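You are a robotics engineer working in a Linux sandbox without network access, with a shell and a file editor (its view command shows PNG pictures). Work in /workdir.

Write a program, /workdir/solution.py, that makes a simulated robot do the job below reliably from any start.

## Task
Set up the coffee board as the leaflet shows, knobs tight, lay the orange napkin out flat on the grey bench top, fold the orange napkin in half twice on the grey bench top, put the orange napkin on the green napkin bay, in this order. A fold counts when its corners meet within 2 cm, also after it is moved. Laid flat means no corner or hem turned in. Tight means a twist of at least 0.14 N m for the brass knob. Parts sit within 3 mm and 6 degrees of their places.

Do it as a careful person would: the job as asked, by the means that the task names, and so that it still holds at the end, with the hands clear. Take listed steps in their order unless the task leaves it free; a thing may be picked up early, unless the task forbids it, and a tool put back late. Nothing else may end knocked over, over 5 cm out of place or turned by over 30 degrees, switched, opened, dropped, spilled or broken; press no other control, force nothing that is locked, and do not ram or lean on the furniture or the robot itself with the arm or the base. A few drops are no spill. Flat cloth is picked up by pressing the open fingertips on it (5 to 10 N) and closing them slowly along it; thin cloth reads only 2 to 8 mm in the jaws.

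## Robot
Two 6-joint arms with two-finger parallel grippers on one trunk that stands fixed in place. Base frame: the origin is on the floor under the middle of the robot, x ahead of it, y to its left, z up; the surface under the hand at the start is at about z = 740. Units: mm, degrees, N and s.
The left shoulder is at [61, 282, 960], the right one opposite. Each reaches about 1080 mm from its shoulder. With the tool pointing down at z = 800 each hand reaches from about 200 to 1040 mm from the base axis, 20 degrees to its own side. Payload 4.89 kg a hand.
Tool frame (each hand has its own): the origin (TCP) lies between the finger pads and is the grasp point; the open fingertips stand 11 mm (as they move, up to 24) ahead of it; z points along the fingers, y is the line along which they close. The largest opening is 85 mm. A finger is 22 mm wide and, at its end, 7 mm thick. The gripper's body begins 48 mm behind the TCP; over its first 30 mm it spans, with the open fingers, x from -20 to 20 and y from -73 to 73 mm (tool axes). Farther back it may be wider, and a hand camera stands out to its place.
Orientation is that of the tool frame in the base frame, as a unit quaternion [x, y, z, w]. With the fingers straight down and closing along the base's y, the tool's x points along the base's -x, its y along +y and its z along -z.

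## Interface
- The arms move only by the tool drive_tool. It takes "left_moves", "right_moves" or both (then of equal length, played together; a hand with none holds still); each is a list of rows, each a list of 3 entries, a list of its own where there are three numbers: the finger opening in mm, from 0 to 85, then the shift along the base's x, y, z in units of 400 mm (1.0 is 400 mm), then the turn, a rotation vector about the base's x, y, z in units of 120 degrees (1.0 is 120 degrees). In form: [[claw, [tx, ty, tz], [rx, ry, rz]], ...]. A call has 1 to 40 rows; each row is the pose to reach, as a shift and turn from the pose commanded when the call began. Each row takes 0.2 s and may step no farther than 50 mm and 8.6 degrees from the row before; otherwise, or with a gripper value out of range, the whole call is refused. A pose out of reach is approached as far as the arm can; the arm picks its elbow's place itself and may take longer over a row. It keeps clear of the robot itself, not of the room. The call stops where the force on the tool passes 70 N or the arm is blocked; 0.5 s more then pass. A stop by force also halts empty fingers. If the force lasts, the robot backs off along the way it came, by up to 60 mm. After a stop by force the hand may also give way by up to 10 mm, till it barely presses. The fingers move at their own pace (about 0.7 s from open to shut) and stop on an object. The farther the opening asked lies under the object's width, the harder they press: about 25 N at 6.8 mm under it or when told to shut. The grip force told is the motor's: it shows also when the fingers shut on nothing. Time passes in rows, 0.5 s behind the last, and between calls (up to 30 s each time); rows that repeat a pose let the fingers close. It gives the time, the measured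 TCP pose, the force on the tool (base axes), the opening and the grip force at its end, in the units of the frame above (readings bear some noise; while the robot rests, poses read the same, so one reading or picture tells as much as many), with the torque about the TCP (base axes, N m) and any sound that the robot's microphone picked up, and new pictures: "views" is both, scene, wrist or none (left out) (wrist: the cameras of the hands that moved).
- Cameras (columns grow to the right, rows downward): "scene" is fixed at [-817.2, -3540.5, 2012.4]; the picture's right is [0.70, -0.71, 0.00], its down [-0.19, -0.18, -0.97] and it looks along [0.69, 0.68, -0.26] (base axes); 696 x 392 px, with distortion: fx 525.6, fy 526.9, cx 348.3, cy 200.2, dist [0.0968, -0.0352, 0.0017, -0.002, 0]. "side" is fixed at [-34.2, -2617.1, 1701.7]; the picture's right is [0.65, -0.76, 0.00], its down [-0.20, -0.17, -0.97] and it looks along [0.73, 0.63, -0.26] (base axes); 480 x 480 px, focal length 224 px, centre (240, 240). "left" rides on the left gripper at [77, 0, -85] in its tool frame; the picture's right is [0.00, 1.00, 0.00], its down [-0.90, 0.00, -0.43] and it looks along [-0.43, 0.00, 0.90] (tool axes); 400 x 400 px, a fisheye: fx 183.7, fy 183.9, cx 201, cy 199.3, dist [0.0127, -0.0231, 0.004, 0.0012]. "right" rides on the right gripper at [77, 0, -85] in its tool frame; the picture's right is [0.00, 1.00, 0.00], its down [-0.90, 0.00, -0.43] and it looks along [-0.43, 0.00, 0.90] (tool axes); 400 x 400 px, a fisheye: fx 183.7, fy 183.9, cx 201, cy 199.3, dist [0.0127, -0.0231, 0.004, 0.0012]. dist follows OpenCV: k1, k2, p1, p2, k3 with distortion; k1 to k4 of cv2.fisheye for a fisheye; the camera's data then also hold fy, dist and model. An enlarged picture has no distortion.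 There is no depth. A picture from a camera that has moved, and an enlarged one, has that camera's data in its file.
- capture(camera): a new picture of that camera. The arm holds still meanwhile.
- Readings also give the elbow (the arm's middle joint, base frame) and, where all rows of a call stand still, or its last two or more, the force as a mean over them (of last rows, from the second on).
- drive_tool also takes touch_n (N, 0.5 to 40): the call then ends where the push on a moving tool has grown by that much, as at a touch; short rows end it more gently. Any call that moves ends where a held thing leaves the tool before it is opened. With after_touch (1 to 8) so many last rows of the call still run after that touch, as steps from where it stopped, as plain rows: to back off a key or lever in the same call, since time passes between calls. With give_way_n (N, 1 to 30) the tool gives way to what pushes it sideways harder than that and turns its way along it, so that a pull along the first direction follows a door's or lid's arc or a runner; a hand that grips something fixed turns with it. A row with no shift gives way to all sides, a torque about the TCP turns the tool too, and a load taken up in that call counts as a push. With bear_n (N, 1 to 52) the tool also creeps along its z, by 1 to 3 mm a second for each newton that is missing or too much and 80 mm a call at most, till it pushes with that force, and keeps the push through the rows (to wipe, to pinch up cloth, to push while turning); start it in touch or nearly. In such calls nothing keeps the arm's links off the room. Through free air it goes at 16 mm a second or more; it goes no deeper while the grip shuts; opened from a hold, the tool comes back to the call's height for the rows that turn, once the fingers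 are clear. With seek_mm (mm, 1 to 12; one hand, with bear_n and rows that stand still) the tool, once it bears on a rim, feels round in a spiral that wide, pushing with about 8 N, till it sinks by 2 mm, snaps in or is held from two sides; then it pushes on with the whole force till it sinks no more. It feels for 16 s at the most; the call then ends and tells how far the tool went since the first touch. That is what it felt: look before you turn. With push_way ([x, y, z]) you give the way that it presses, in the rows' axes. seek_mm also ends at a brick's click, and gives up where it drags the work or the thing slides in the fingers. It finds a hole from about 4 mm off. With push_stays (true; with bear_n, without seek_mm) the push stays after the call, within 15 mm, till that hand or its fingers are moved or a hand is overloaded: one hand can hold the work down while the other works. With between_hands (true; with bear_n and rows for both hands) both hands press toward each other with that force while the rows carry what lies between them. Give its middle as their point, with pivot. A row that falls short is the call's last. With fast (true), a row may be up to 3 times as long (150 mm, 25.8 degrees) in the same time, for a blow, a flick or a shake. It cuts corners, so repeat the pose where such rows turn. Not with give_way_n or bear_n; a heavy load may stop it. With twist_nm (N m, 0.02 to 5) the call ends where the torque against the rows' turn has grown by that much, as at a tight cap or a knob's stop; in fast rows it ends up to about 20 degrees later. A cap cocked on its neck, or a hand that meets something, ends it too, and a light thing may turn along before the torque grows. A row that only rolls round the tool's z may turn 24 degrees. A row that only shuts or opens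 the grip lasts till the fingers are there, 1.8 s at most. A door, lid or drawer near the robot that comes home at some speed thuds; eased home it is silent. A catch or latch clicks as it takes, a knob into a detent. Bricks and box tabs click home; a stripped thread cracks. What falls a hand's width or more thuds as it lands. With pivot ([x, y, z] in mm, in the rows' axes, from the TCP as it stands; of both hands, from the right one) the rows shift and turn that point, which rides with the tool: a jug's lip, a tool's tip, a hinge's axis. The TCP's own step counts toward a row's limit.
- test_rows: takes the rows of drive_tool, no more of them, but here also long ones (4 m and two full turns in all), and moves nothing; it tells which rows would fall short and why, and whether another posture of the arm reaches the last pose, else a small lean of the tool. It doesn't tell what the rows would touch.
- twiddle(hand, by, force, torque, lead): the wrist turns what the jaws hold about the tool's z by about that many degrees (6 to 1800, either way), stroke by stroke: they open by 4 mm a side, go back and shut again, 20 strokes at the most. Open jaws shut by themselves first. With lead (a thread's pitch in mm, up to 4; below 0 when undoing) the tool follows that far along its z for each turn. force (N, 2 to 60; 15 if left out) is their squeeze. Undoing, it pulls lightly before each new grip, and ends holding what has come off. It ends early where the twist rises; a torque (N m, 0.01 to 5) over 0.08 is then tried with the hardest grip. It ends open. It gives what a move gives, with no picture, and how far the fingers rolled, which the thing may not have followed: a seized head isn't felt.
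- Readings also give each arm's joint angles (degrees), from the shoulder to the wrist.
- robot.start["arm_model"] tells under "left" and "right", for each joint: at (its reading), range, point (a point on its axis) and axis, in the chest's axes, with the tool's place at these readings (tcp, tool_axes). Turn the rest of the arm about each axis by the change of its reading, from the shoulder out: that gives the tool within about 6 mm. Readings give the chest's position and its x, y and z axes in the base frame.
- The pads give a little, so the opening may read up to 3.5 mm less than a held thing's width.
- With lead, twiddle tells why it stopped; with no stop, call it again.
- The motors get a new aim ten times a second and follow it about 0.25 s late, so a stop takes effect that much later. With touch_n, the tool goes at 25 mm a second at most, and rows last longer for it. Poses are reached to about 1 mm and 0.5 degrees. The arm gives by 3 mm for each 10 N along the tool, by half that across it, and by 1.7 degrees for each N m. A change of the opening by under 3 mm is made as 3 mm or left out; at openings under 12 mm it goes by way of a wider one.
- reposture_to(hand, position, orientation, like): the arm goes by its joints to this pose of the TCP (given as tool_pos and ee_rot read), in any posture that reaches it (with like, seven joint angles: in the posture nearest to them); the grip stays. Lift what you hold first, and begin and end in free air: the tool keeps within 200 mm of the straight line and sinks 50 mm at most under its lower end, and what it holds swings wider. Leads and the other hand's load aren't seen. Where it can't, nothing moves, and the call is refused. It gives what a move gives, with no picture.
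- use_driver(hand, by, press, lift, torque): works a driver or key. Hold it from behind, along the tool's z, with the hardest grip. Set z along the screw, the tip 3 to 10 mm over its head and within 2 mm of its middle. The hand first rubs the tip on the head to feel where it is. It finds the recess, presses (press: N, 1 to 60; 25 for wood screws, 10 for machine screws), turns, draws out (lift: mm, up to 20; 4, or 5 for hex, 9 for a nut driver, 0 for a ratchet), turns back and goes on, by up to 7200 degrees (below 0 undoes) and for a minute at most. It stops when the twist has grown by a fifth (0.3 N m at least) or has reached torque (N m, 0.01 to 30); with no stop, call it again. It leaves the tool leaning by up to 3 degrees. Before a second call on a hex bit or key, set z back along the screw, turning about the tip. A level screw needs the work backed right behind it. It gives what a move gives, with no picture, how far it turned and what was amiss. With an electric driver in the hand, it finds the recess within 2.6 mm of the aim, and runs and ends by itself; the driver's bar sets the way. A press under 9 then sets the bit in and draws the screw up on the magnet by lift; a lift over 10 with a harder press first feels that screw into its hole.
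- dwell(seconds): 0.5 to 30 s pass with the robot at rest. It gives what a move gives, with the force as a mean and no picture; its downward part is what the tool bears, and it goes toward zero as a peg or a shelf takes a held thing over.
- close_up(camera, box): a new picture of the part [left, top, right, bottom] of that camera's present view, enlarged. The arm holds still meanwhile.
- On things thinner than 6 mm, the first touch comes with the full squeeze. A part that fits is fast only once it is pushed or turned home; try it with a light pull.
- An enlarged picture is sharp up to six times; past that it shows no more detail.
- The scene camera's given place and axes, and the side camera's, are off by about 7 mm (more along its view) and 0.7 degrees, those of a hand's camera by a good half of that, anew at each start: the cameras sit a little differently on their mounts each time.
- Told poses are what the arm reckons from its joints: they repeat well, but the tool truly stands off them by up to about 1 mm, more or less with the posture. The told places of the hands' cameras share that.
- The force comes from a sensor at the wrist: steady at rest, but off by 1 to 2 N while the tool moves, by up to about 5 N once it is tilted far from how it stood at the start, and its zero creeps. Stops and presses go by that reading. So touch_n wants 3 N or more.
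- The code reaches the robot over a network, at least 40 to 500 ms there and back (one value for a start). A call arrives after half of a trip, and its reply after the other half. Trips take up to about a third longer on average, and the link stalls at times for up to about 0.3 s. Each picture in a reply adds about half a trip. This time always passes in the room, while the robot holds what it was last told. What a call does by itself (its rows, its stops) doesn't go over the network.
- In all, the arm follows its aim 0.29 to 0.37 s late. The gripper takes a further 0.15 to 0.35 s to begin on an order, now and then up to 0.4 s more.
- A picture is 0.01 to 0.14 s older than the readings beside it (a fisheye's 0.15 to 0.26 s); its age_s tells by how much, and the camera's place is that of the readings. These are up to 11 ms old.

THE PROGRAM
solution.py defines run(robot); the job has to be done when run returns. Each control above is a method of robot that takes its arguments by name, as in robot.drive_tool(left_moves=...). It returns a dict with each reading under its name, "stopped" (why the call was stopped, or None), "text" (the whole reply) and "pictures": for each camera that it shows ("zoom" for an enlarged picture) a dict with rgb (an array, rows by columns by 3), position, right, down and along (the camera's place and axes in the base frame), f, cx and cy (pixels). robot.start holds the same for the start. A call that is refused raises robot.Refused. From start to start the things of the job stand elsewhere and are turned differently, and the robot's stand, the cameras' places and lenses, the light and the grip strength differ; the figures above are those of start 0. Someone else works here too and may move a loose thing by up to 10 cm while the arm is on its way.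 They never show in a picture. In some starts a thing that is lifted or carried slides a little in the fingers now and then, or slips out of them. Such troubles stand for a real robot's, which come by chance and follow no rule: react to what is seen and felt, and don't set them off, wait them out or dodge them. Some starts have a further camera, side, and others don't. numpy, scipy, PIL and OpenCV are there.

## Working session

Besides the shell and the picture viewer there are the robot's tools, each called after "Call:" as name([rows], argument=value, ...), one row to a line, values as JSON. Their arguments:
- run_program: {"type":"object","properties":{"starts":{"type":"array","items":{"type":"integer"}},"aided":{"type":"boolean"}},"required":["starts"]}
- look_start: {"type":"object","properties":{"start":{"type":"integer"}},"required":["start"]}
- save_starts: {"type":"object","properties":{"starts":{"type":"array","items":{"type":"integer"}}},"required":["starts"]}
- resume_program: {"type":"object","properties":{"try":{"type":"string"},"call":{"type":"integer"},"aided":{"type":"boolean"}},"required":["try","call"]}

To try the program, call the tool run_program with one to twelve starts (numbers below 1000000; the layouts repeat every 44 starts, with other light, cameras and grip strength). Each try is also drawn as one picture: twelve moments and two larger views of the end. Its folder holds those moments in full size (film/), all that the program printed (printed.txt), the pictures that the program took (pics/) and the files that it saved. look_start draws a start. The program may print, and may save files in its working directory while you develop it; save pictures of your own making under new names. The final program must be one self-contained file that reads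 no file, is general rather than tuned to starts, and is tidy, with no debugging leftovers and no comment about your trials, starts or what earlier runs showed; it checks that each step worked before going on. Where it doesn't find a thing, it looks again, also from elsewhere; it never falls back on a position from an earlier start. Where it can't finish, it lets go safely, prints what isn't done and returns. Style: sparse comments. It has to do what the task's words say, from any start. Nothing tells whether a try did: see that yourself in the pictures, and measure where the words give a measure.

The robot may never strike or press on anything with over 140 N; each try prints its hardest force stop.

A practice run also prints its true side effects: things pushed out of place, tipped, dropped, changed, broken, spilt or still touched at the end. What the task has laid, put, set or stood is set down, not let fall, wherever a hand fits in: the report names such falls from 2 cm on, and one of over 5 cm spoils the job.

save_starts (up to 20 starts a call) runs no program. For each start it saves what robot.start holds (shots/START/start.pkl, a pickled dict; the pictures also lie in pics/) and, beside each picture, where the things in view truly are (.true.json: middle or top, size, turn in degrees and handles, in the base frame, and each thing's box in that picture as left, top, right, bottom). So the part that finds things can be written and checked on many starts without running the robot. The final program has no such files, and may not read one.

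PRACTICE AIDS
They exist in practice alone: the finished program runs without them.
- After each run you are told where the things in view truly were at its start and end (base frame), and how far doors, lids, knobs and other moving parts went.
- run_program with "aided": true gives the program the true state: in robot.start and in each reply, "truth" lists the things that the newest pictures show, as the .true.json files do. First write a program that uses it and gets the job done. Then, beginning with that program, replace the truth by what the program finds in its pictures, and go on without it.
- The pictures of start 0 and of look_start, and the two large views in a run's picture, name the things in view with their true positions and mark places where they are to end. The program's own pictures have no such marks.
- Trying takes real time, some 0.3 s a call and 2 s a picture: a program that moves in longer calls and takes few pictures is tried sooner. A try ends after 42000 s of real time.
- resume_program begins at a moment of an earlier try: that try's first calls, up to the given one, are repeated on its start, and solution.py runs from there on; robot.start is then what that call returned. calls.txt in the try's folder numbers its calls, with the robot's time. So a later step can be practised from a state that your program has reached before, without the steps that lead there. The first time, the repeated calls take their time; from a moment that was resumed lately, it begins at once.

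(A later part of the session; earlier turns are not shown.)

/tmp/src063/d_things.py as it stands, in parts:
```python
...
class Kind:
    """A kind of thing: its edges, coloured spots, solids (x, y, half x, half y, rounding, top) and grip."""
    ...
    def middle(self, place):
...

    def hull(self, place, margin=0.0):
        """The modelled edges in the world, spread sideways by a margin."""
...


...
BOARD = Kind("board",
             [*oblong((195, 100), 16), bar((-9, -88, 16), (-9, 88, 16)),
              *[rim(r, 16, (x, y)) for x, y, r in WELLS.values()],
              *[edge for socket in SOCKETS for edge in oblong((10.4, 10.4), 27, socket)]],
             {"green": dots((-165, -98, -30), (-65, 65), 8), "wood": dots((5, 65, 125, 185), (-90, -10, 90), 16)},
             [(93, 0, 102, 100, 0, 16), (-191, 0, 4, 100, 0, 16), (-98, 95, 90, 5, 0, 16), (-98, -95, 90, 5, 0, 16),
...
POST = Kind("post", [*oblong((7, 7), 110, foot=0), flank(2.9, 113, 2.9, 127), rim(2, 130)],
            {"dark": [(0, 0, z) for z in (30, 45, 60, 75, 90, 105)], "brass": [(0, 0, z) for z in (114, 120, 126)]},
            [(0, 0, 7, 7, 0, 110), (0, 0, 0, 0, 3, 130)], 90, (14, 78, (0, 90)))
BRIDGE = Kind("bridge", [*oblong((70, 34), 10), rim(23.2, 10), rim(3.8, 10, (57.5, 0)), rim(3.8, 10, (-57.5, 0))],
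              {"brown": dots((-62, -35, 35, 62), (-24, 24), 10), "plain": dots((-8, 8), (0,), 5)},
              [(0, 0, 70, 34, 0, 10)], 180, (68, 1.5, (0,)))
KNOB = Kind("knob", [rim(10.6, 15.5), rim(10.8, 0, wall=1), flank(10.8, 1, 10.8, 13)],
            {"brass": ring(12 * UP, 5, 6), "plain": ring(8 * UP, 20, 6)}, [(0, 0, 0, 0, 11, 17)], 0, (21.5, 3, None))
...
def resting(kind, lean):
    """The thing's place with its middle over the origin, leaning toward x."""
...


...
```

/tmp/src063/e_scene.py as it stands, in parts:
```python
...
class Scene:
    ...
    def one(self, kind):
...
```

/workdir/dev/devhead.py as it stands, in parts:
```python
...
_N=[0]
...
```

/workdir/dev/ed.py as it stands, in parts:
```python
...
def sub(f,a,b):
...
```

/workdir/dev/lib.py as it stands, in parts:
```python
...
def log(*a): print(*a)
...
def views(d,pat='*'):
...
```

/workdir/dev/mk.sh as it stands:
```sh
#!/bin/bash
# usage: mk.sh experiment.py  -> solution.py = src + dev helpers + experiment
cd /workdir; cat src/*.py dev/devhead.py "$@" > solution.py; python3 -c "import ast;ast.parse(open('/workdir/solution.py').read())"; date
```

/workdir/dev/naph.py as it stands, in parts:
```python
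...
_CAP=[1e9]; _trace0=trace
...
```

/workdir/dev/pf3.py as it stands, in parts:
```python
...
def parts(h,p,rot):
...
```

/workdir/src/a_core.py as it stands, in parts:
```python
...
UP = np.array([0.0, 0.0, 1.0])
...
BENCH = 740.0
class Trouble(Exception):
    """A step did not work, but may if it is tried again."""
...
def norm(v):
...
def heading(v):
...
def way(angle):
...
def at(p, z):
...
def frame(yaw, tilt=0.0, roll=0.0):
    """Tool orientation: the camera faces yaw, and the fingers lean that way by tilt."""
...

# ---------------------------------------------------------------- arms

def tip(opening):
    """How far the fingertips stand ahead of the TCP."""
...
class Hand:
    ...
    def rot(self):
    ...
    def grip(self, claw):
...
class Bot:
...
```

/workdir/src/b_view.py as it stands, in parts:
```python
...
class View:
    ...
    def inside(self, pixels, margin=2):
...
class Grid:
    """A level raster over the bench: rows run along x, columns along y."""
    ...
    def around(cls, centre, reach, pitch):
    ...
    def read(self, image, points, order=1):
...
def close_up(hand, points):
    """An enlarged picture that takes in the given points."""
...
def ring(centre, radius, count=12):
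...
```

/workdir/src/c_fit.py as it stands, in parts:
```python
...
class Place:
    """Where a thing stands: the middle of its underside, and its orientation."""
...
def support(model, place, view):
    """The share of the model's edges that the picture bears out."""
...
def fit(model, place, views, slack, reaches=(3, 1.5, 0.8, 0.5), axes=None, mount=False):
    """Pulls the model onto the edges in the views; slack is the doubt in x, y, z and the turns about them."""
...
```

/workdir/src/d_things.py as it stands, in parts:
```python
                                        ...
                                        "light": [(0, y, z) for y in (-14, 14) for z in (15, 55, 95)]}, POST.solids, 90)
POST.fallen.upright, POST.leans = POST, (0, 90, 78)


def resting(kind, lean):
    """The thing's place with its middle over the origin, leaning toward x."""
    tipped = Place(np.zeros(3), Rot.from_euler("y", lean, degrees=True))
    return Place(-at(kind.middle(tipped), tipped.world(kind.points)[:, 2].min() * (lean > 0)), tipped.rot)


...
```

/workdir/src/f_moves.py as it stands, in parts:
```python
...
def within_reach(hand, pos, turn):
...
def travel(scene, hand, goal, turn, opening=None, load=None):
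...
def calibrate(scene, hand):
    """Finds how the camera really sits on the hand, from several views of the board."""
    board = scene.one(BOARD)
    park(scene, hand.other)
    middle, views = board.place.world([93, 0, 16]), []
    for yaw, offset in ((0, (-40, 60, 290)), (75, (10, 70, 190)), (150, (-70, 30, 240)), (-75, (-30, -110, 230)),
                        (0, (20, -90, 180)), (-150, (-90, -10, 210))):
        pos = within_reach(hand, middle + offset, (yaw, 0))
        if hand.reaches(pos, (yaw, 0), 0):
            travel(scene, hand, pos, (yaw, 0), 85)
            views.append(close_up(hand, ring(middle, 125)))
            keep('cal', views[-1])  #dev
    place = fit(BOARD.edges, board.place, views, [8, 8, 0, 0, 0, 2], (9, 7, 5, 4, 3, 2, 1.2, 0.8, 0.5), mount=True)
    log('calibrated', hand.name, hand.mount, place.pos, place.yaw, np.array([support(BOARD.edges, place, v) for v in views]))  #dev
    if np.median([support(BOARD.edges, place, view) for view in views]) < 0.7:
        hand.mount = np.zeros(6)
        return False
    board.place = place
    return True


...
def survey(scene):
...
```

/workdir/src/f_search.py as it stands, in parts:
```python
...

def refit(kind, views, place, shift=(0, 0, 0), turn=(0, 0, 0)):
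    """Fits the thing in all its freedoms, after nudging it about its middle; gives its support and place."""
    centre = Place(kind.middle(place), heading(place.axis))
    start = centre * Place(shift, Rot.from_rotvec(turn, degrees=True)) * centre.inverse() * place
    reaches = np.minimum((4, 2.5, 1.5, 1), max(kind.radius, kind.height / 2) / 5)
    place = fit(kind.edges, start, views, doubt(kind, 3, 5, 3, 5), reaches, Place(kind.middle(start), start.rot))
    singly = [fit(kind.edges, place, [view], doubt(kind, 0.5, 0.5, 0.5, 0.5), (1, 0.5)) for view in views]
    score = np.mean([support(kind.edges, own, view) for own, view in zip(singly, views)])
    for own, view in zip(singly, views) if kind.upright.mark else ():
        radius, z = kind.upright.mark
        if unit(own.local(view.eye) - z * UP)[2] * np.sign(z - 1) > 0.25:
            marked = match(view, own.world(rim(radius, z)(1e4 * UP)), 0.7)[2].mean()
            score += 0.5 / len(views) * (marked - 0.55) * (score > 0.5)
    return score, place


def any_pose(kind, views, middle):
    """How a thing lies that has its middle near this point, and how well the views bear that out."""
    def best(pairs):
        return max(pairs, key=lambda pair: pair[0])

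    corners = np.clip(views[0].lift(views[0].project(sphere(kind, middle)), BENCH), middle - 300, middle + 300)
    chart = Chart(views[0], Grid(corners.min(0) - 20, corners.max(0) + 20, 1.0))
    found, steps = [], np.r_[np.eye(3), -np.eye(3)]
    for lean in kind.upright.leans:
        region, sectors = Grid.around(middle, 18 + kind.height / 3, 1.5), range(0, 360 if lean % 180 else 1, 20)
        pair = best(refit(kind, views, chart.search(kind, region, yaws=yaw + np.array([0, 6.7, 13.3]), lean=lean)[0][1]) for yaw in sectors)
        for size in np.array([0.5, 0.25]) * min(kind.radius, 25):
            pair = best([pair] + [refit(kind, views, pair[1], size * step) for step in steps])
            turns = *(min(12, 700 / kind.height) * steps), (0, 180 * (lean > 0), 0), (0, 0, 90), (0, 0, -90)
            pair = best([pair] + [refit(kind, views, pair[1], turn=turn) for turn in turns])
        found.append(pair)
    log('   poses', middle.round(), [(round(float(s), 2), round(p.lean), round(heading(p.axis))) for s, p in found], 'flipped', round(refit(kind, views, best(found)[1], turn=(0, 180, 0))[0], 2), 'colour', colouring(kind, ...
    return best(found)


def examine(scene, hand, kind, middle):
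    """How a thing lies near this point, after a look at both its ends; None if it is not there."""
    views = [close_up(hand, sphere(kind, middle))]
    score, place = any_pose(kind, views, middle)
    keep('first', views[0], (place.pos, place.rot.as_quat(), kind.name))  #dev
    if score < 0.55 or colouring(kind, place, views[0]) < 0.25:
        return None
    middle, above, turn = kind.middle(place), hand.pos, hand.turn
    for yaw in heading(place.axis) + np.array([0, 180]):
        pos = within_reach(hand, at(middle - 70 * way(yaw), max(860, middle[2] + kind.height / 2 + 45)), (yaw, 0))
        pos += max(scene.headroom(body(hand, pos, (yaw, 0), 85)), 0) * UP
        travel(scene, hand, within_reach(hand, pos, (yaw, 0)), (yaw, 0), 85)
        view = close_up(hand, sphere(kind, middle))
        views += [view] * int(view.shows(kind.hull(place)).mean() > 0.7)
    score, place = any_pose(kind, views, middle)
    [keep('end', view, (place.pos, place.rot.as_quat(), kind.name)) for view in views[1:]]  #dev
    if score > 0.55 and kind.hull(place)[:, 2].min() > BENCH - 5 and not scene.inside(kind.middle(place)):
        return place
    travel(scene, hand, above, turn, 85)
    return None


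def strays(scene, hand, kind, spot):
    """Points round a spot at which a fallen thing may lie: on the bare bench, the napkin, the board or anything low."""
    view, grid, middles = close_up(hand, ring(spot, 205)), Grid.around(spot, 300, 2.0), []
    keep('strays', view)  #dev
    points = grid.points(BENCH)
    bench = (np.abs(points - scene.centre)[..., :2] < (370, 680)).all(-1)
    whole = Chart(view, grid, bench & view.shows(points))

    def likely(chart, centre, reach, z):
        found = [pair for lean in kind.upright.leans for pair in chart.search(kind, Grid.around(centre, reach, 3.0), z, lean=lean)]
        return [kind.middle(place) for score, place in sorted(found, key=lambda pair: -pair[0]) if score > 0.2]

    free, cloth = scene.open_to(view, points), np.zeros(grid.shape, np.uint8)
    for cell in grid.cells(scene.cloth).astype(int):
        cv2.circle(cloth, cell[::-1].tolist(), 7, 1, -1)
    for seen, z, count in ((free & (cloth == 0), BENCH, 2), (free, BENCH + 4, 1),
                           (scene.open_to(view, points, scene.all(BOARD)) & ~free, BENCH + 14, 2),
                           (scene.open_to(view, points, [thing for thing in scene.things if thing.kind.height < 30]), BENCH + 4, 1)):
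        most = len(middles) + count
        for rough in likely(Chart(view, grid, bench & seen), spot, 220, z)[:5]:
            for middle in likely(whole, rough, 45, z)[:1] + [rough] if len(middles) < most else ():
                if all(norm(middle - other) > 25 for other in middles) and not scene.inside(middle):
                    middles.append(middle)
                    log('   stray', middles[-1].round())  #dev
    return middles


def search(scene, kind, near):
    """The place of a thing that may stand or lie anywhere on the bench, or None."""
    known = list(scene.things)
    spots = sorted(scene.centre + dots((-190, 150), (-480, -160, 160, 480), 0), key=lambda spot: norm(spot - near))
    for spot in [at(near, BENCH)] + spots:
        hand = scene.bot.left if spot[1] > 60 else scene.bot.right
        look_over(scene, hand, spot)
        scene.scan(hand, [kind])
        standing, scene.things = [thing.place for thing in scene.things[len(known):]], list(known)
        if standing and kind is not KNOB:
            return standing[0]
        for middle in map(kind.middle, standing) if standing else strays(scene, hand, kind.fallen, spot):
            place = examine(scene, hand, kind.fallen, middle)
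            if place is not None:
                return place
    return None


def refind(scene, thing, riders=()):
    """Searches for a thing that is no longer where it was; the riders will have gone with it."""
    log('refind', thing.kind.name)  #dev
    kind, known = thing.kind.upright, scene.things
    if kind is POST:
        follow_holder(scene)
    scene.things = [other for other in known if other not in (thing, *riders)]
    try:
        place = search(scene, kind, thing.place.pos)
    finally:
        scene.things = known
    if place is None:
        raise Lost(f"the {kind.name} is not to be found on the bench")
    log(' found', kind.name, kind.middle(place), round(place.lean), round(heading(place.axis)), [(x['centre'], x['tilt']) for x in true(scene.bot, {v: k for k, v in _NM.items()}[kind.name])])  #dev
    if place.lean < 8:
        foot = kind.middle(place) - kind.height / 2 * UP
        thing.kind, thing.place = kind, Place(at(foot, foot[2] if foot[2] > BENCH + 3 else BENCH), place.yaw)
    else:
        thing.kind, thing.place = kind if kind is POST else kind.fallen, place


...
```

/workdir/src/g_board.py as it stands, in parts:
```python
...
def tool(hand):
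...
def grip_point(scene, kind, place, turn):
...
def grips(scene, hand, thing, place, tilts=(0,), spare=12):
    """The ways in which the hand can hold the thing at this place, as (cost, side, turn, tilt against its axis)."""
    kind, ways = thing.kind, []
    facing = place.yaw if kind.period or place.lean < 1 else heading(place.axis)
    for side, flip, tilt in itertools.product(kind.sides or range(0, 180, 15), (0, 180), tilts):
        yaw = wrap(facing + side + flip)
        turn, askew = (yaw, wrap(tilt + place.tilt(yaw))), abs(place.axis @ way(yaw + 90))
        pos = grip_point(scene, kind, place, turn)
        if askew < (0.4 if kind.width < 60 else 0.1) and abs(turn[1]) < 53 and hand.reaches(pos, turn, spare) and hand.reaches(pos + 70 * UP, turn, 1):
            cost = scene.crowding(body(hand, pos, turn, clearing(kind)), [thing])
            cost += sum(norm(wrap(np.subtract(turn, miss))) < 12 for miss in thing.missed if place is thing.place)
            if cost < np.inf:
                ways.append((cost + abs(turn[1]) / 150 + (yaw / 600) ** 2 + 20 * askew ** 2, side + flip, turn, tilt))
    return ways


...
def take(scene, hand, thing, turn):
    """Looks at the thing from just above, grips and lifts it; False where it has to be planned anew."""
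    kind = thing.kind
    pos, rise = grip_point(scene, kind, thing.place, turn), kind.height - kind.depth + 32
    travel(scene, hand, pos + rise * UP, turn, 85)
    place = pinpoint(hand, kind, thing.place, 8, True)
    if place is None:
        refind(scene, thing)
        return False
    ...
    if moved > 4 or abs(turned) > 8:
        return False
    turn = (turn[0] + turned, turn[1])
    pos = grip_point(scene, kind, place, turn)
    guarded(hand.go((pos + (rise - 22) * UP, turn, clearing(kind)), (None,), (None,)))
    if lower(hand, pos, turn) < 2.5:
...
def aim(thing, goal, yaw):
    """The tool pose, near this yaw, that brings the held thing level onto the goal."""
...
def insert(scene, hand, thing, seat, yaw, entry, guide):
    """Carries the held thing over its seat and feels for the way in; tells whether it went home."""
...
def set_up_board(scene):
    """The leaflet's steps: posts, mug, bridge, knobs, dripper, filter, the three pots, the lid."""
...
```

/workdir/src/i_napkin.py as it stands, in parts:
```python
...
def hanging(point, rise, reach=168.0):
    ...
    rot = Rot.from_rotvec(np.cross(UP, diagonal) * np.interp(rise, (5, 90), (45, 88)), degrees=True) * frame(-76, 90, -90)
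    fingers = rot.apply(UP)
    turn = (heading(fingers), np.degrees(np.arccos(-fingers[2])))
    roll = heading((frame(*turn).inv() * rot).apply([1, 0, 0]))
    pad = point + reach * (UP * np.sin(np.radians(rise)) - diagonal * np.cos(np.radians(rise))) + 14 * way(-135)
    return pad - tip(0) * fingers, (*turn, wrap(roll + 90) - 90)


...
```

View /workdir/dev/m.png

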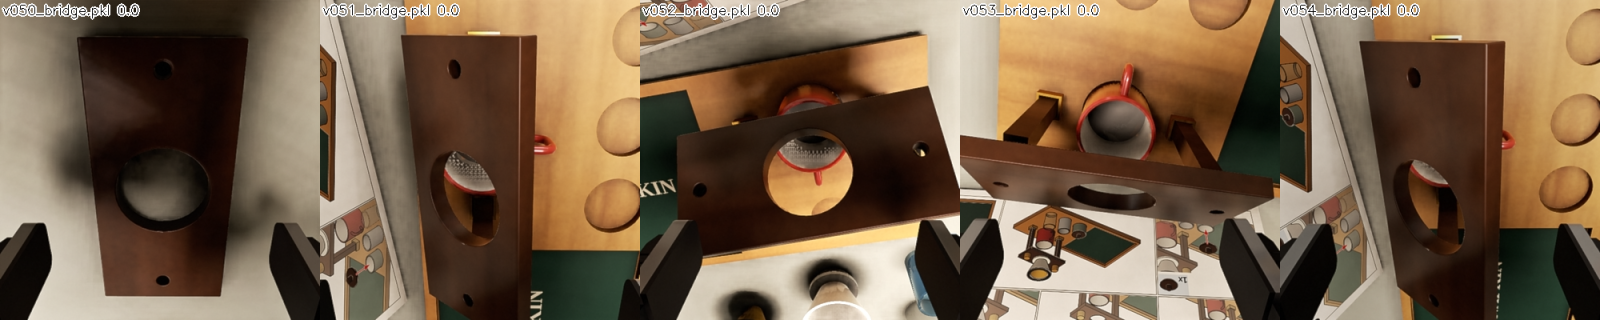

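```bash
cd /workdir && cp -r src /tmp/src064 && cat > /tmp/e3.py <<'E'
import sys; sys.path.insert(0,'/workdir/dev')
from ed import sub
sub('a_core.py','''# ---------------------------------------------------------------- arms
''','''def turn_of(rot):
    """The yaw, tilt and roll of a leaning tool."""
    fingers = rot.apply(UP)
    turn = (heading(fingers), np.degrees(np.arccos(-fingers[2])))
    return *turn, heading((frame(*turn).inv() * rot).apply([1, 0, 0]))


# ---------------------------------------------------------------- arms
''')
sub('i_napkin.py','''    fingers = rot.apply(UP)
    turn = (heading(fingers), np.degrees(np.arccos(-fingers[2])))
    roll = heading((frame(*turn).inv() * rot).apply([1, 0, 0]))
''','''    *turn, roll = turn_of(rot)
''')
sub('i_napkin.py','pad - tip(0) * fingers','pad - rot.apply(tip(0) * UP)')
sub('f_moves.py','''    place = fit(BOARD.edges, board.place, views, [8, 8, 0, 0, 0, 2], (9, 7, 5, 4, 3, 2, 1.2, 0.8, 0.5), mount=True)
    log('calibrated', hand.name, hand.mount, place.pos, place.yaw, np.array([support(BOARD.edges, place, v) for v in views]))  #dev
    if np.median([support(BOARD.edges, place, view) for view in views]) < 0.7:
        hand.mount = np.zeros(6)
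        return False
    board.place = place
    return True
''','''    for start in [board.place.pos, *ring(board.place.pos, 9, 6), *ring(board.place.pos, 18, 10)]:
        place = fit(BOARD.edges, Place(start, board.place.rot), views, [8, 8, 0, 0, 0, 2], (9, 7, 5, 4, 3, 2, 1.2, 0.8, 0.5), mount=True)
        log('calibrated', hand.name, hand.mount, place.pos, place.yaw, np.array([support(BOARD.edges, place, v) for v in views]))  #dev
        if np.mean([support(BOARD.edges, place, view) for view in views]) > 0.8:
            board.place = place
            return True
        hand.mount = np.zeros(6)
    return False
''')
sub('d_things.py','''POST.fallen.upright, POST.leans = POST, (0, 90, 78)
''','''POST.fallen.upright, POST.leans = POST, (0, 90, 78)
BRIDGE.fallen = Kind("bridge", BRIDGE.edges, {"dark": BRIDGE.spots["brown"]}, BRIDGE.solids, 180, (68, 1.5, (0,)))
BRIDGE.fallen.upright, BRIDGE.leans = BRIDGE, (0, 20, 40)
''')
sub('d_things.py','''    """The thing's place with its middle over the origin, leaning toward x."""
    tipped = Place(np.zeros(3), Rot.from_euler("y", lean, degrees=True))''','''    """The leaning thing's place with its middle over the origin."""
    tipped = Place(np.zeros(3), Rot.from_euler("x" if kind.upright is BRIDGE else "y", lean, degrees=True))''')
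sub('f_search.py','''def refit(kind''','''def perched(kind, middle):
    """Whether a thing with this middle must lie on top of other parts."""
    return middle[2] > BENCH + 14 + kind.height / 2 + kind.radius


def refit(kind''')
sub('f_search.py','''        pair = best(refit(kind, views, chart.search(kind, region, yaws=yaw + np.array([0, 6.7, 13.3]), lean=lean)[0][1]) for yaw in sectors)
''','''        levels = middle[2] - kind.middle(resting(kind, lean))[2] + np.array([-10, 0, 10]) if perched(kind, middle) else [BENCH]
        pair = best(refit(kind, views, chart.search(kind, region, z, yaw + np.array([0, 6.7, 13.3]), lean=lean)[0][1])
                    for yaw in sectors for z in levels)
''')
sub('f_search.py','''    middle, above, turn = kind.middle(place), hand.pos, hand.turn
    for yaw in heading(place.axis) + np.array([0, 180]):
        pos = within_reach(hand, at(middle - 70 * way(yaw), max(860, middle[2] + kind.height / 2 + 45)), (yaw, 0))
''','''    middle, above, turn = kind.middle(place), hand.pos, hand.turn
    level = max(860, middle[2] + max(kind.height / 2, kind.radius) + 45)
    for yaw in (place.yaw if kind.upright is BRIDGE else heading(place.axis)) + np.array([0, 180]):
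        pos = within_reach(hand, at(middle - 70 * way(yaw), level), (yaw, 0))
''')
sub('f_search.py','''    if score > 0.55 and kind.hull(place)[:, 2].min() > BENCH - 5 and not scene.inside(kind.middle(place)):''',
'''    if score > 0.55 and kind.hull(place)[:, 2].min() > BENCH - 5 and (perched(kind, middle) or not scene.inside(kind.middle(place))):''')
sub('f_search.py','''    """Points round a spot at which a fallen thing may lie: on the bare bench, the napkin, the board or anything low."""
    view, grid, middles = close_up(hand, ring(spot, 205)), Grid.around(spot, 300, 2.0), []
''','''    """Points round a spot at which a fallen thing may lie: on its level, the bare bench, the napkin, the board or anything low."""
    view, grid = close_up(hand, ring(at(spot, BENCH), 205)), Grid.around(spot, 300, 2.0)
''')
sub('f_search.py','''    free, cloth = scene.open_to''','''    middles = likely(whole, spot, 70, spot[2] + 5)[:1] if spot[2] > BENCH + 35 else []
    free, cloth = scene.open_to''')
sub('f_search.py','for spot in [at(near, BENCH)] + spots:','for spot in [near] + spots:')
sub('f_search.py','''    if place.lean < 8:
        foot''','''    if place.lean < (2.5 if kind is BRIDGE else 8):
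        foot''')
sub('g_board.py','''        pos = grip_point(scene, kind, place, turn)
        if askew <''','''        if kind is BRIDGE.fallen and askew > 0.1 and not tilt:
            turn, askew = turn_of(place.rot * frame(flip)), 0.0
        pos = grip_point(scene, kind, place, turn)
        if askew <''')
sub('g_board.py','np.subtract(turn, miss)','np.subtract(turn[:2], miss[:2])')
sub('g_board.py','''    travel(scene, hand, pos + rise * UP, turn, 85)
''','''    back = -frame(*turn).apply(UP) if turn[2:] else UP
    travel(scene, hand, pos + rise * back, turn, 85)
''')
sub('g_board.py','''    turn = (turn[0] + turned, turn[1])''','''    turn = (turn[0] + turned, *turn[1:])''')
sub('g_board.py','''pos + (rise - 22) * UP, turn''','''pos + (rise - 22) * back, turn''')
E
python3 /tmp/e3.py
cat > dev/t33.py <<'E'
exec(open('/workdir/dev/lib.py').read())
import time
V=views('runs/064_start101','cal')[:6]; h=V[0].hand
for v in V: v.hand=h
p=Place([714.25,210.6,740],-90.3)
for start in [p.pos,*ring(p.pos,9,6),*ring(p.pos,18,10)]:
    h.mount=np.zeros(6); t=time.time()
    pl=fit(BOARD.edges,Place(start,p.rot),V,[8,8,0,0,0,2],(9,7,5,4,3,2,1.2,.8,.5),mount=True)
    print(pl.pos,h.mount,np.mean([support(BOARD.edges,pl,v) for v in V]).round(2),round(time.time()-t,1))
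E
python3 dev/t33.py; grep -h "^calibrated" runs/0[56]*/log.txt | sed 's/.*\[//; s/\]//' | awk '{s=0;for(i=1;i<=NF;i++)s+=$i; print s/NF}' | sort -n | head -8 | tr '\n' ' '; cat dev/d2.py; head -30 runs/064_start104/log.txt | grep "check\|calib" | cut -c1-120
```

```text
[716.99 211.9  740.  ] [-4.31 -0.41  7.31  0.08  0.1   0.69] 0.42 0.1
[724.44 220.84 740.  ] [ 4.24  5.63 10.04 -0.03  0.16  0.74] 0.96 0.1
[724.47 220.89 740.  ] [ 4.3   5.41 10.2  -0.06  0.15  0.78] 0.97 0.1
[714.02 218.43 740.  ] [ 2.15 -2.92  6.03  0.1   0.12  0.67] 0.42 0.1
[711.46 211.47 740.  ] [-4.76 -4.95  5.04  0.14  0.11  0.64] 0.41 0.1
[711.39 209.48 740.  ] [-6.8  -4.91  5.02  0.16  0.11  0.64] 0.4 0.1
[720.18 208.66 740.  ] [ 3.01  1.25 -0.31  0.04 -0.85  0.91] 0.2 0.1
[730.39 212.56 740.  ] [-3.45 -0.16  7.6   0.02  0.1   0.73] 0.3 0.1
[724.48 220.89 740.  ] [ 4.3   5.41 10.2  -0.06  0.15  0.78] 0.97 0.1
[724.47 220.89 740.  ] [ 4.3   5.41 10.2  -0.06  0.15  0.78] 0.97 0.2
[714.05 229.41 740.  ] [-2.29 -4.09  5.17  0.   -0.18  0.78] 0.27 0.2
[703.37 219.   740.  ] [ 2.28 -2.62  6.21  0.01  0.21  0.4 ] 0.2 0.2
[697.08 211.07 740.  ] [-5.73 -1.04  7.12  0.13  0.15  0.65] 0.16 0.2
[705.55 198.31 740.  ] [-1.69  2.84 -1.98 -0.08  0.21  0.68] 0.11 0.2
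[711.29 192.25 740.  ] [-2.38  0.42 -0.33  0.64 -0.28  0.83] 0.14 0.2
[715.56 193.72 740.  ] [-0.86  0.38  2.8   0.2   0.07  0.14] 0.12 0.2
[726.34 204.24 740.  ] [-2.03 -4.93  4.65 -0.64  0.86 -0.75] 0.13 0.2
0.405 0.42 0.905 0.941667 0.941667 0.946667 0.946667 0.946667 import traceback
import traceback
_INV={v:k for k,v in _NM.items()}
def drop(sc,thing,rng,tilt):
    kind=thing.kind; b=sc.bot
    opts=[(g[0],g[2],h) for h in b.hands for g in grips(sc,h,thing,thing.place,(0,15,30))]
    if not opts: return None
    _,turn,h=min(opts,key=lambda o:o[0]); park(sc,h.other)
    if not take(sc,h,thing,turn): return None
    start=h.pos.copy(); goal=sc.one(BOARD).place.world([90,0,0]); d=unit(at(goal-start,0))
    top=within_reach(h,start+rng.uniform(35,90)*UP+25*d*(start[0]>850),(turn[0],tilt or turn[1])); run_=rng.choice([0,20,40])
    h.go((top,(turn[0],tilt or turn[1])),(None,))
    w=min(85,kind.width+7)
    h.go((top+d*run_*.3,None,w),(top+d*run_*.6,),(top+d*run_*1.2,),(top+d*run_*1.8,),(top+d*run_*2.4,))
    h.go((None,None,85)); b.call('dwell',seconds=2)
    return h,at(start+d*run_,BENCH)
def truth_near(b,kind,p):
    c=true(b,_INV[kind.name]); return min(c,key=lambda x:norm(np.array(x['centre'])-p)) if c else None
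def run(robot):
    b=Bot(robot); sc=Scene(b); rng=np.random.default_rng(int(abs(b.left.pos).sum()*10)+1)
    survey(sc); log('SURVEYED',_N[0])
    log('STATE',repr(dict(things=[(t.kind.name,t.place.pos.round(2).tolist(),round(float(t.place.yaw),2)) for t in sc.things],fronts=[float(sc.front)],hands=[(h.mount.round(3).tolist(),h.white.tolist()) for h in b.hands])),_N[0])
    order=[t for t in sc.things if t.kind in (KNOB,MUG,FILTER,DRIPPER,SUGAR,MILK,GLASS)]+sc.all(POST)[:1]
    for thing in [order[k] for k in rng.permutation(len(order))][:5]:
        kind=thing.kind
        try:
            r=drop(sc,thing,rng,rng.choice([0,40,45]))
            if r is None: continue
            h,p=r; log('DROP',kind.name,_N[0],b.now['time']); thing.place=Place(p); refind(sc,thing)
            if kind is POST:
                install(sc,thing,Place(at(SOCKETS[0],8)),19); log('RESULT post installed'); continue
            for k in range(7):
                if thing.kind is kind and thing.place.lean<12: break
                plan=righting(sc,thing,sc.one(BOARD).place)
                if plan is None: make_room(sc,thing); continue
                taking,putting,h,rest=plan
                log('route',kind.name,h.name,np.array(taking),np.array(putting),rest.pos,round(rest.lean))
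                try:
                    park(sc,h.other)
                    if take(sc,h,thing,taking): set_down(sc,h,thing,rest,putting[0])
                except Trouble as t:
                    log(' trouble',t); make_safe(sc,h,thing)
            look_over(sc,h,thing.place.pos,z=1000); picture(h); x=truth_near(b,kind,thing.place.pos)
            log('RESULT',kind.name,k,thing.place.pos,x and (x['centre'],x['tilt']),b.now['time'])
        except Exception as e:
            log('RESULT EXC',kind.name,traceback.format_exc()[-400:] if not isinstance(e,(Lost,Trouble)) else repr(e))
            for h in b.hands: h.go((at(h.pos,max(h.pos[2],950)),None,85))
   check board [717.75 340.45 740.  ] -91.3 0.9 0.71
   check leaflet [879.59 -12.03 740.  ] -84.7 0.86 0.82
calibrated left [ 2.73  0.99 -1.98 -0.16  0.36  0.02] [718.24 344.99 740.  ] -91.2 [0.97 0.96 0.63 0.96 0.95 0.96]
   check bridge [770.71  46.87 740.  ] 100.4 0.95 1.0
   check filter [520.05 375.19 740.  ] 0.0 0.89 1.0
   check mug [480.45 459.99 740.  ] 88.0 0.8 0.85
   check glass [565.62 159.04 740.  ] 0.0 0.98 0.87
   check dripper [550.55 265.79 740.  ] 0.0 0.88 1.0
   check lid [525.45 635.32 740.  ] 0.0 0.74 0.96
   check milk pot [541.58 516.03 740.  ] 0.0 0.2 0.69
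   check milk pot [399.61  81.92 740.  ] 0.0 0.21 0.85
   check sugar pot [537.21 563.06 740.  ] 0.0 0.78 1.0
   check milk pot [477.5  161.49 740.  ] 0.0 0.88 1.0
calibrated right [-2.78  3.35 -5.   -0.09 -0.05  0.5 ] [717.52 344.59 740.  ] -91.04 [0.96 0.93 0.95 0.94 0.94 0.97]
   check post holder [ 784.55 -137.18  740.  ] 77.4 0.84 0.75
   check knob [ 755.02 -386.28  740.  ] 0.0 0.6 1.0
   check knob [ 598.34 -212.62  740.  ] 0.0 0.64 0.97
   check post [ 778.56 -164.53  746.  ] 77.5 0.79 0.83
   check post [ 790.47 -109.6   746.  ] 77.7 0.75 0.83
   check post [ 791.7  -110.84  746.  ] 77.4 0.81 0.18
```

```bash
cd /workdir && cat > dev/d3.py <<'E'
import traceback
_hover,_install=hover,install; _done=set(); _R=[None,True]
def hover(scene,hand,thing,goal,yaw,height):
    rng=_R[0]
    if _R[1] and id(thing) not in _done and goal.pos[2]>BENCH+4:
        _done.add(id(thing))
        if rng.uniform()<(0.25 if thing.kind in (POST,KNOB) else 0.6):
            pos,turn=aim(thing,goal,yaw); off=way(rng.uniform(0,360))*rng.choice([0,2,5,10])
            travel(scene,hand,pos+height*UP+off,turn,load=thing); c=hand.claw
            hand.grip(min(85,hand.width+8)); hand.grip(c); log('DROP',thing.kind.name,off,_N[0],hand.bot.now['time'])
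            raise Trouble('probe')
    _hover(scene,hand,thing,goal,yaw,height)
def install(scene,thing,*a):
    _install(scene,thing,*a); log('RESULT',thing.kind.name,scene.bot.now['time'])
def run(robot):
    b=Bot(robot); sc=Scene(b); _R[0]=np.random.default_rng(int(abs(b.left.pos).sum()*10)+1); _CAP[0]=2300
    try:
        survey(sc); _R[1]=norm(sc.one(BOARD).place.pos-[718,345,740])>4
        set_up_board(sc); log('BOARD DONE')
    except Exception as e: log('RESULT EXC',traceback.format_exc()[-700:] if not isinstance(e,(Lost,Trouble,Capped)) else repr(e))
E
dev/mk.sh dev/naph.py dev/d3.py
```

```text
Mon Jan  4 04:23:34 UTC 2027
```

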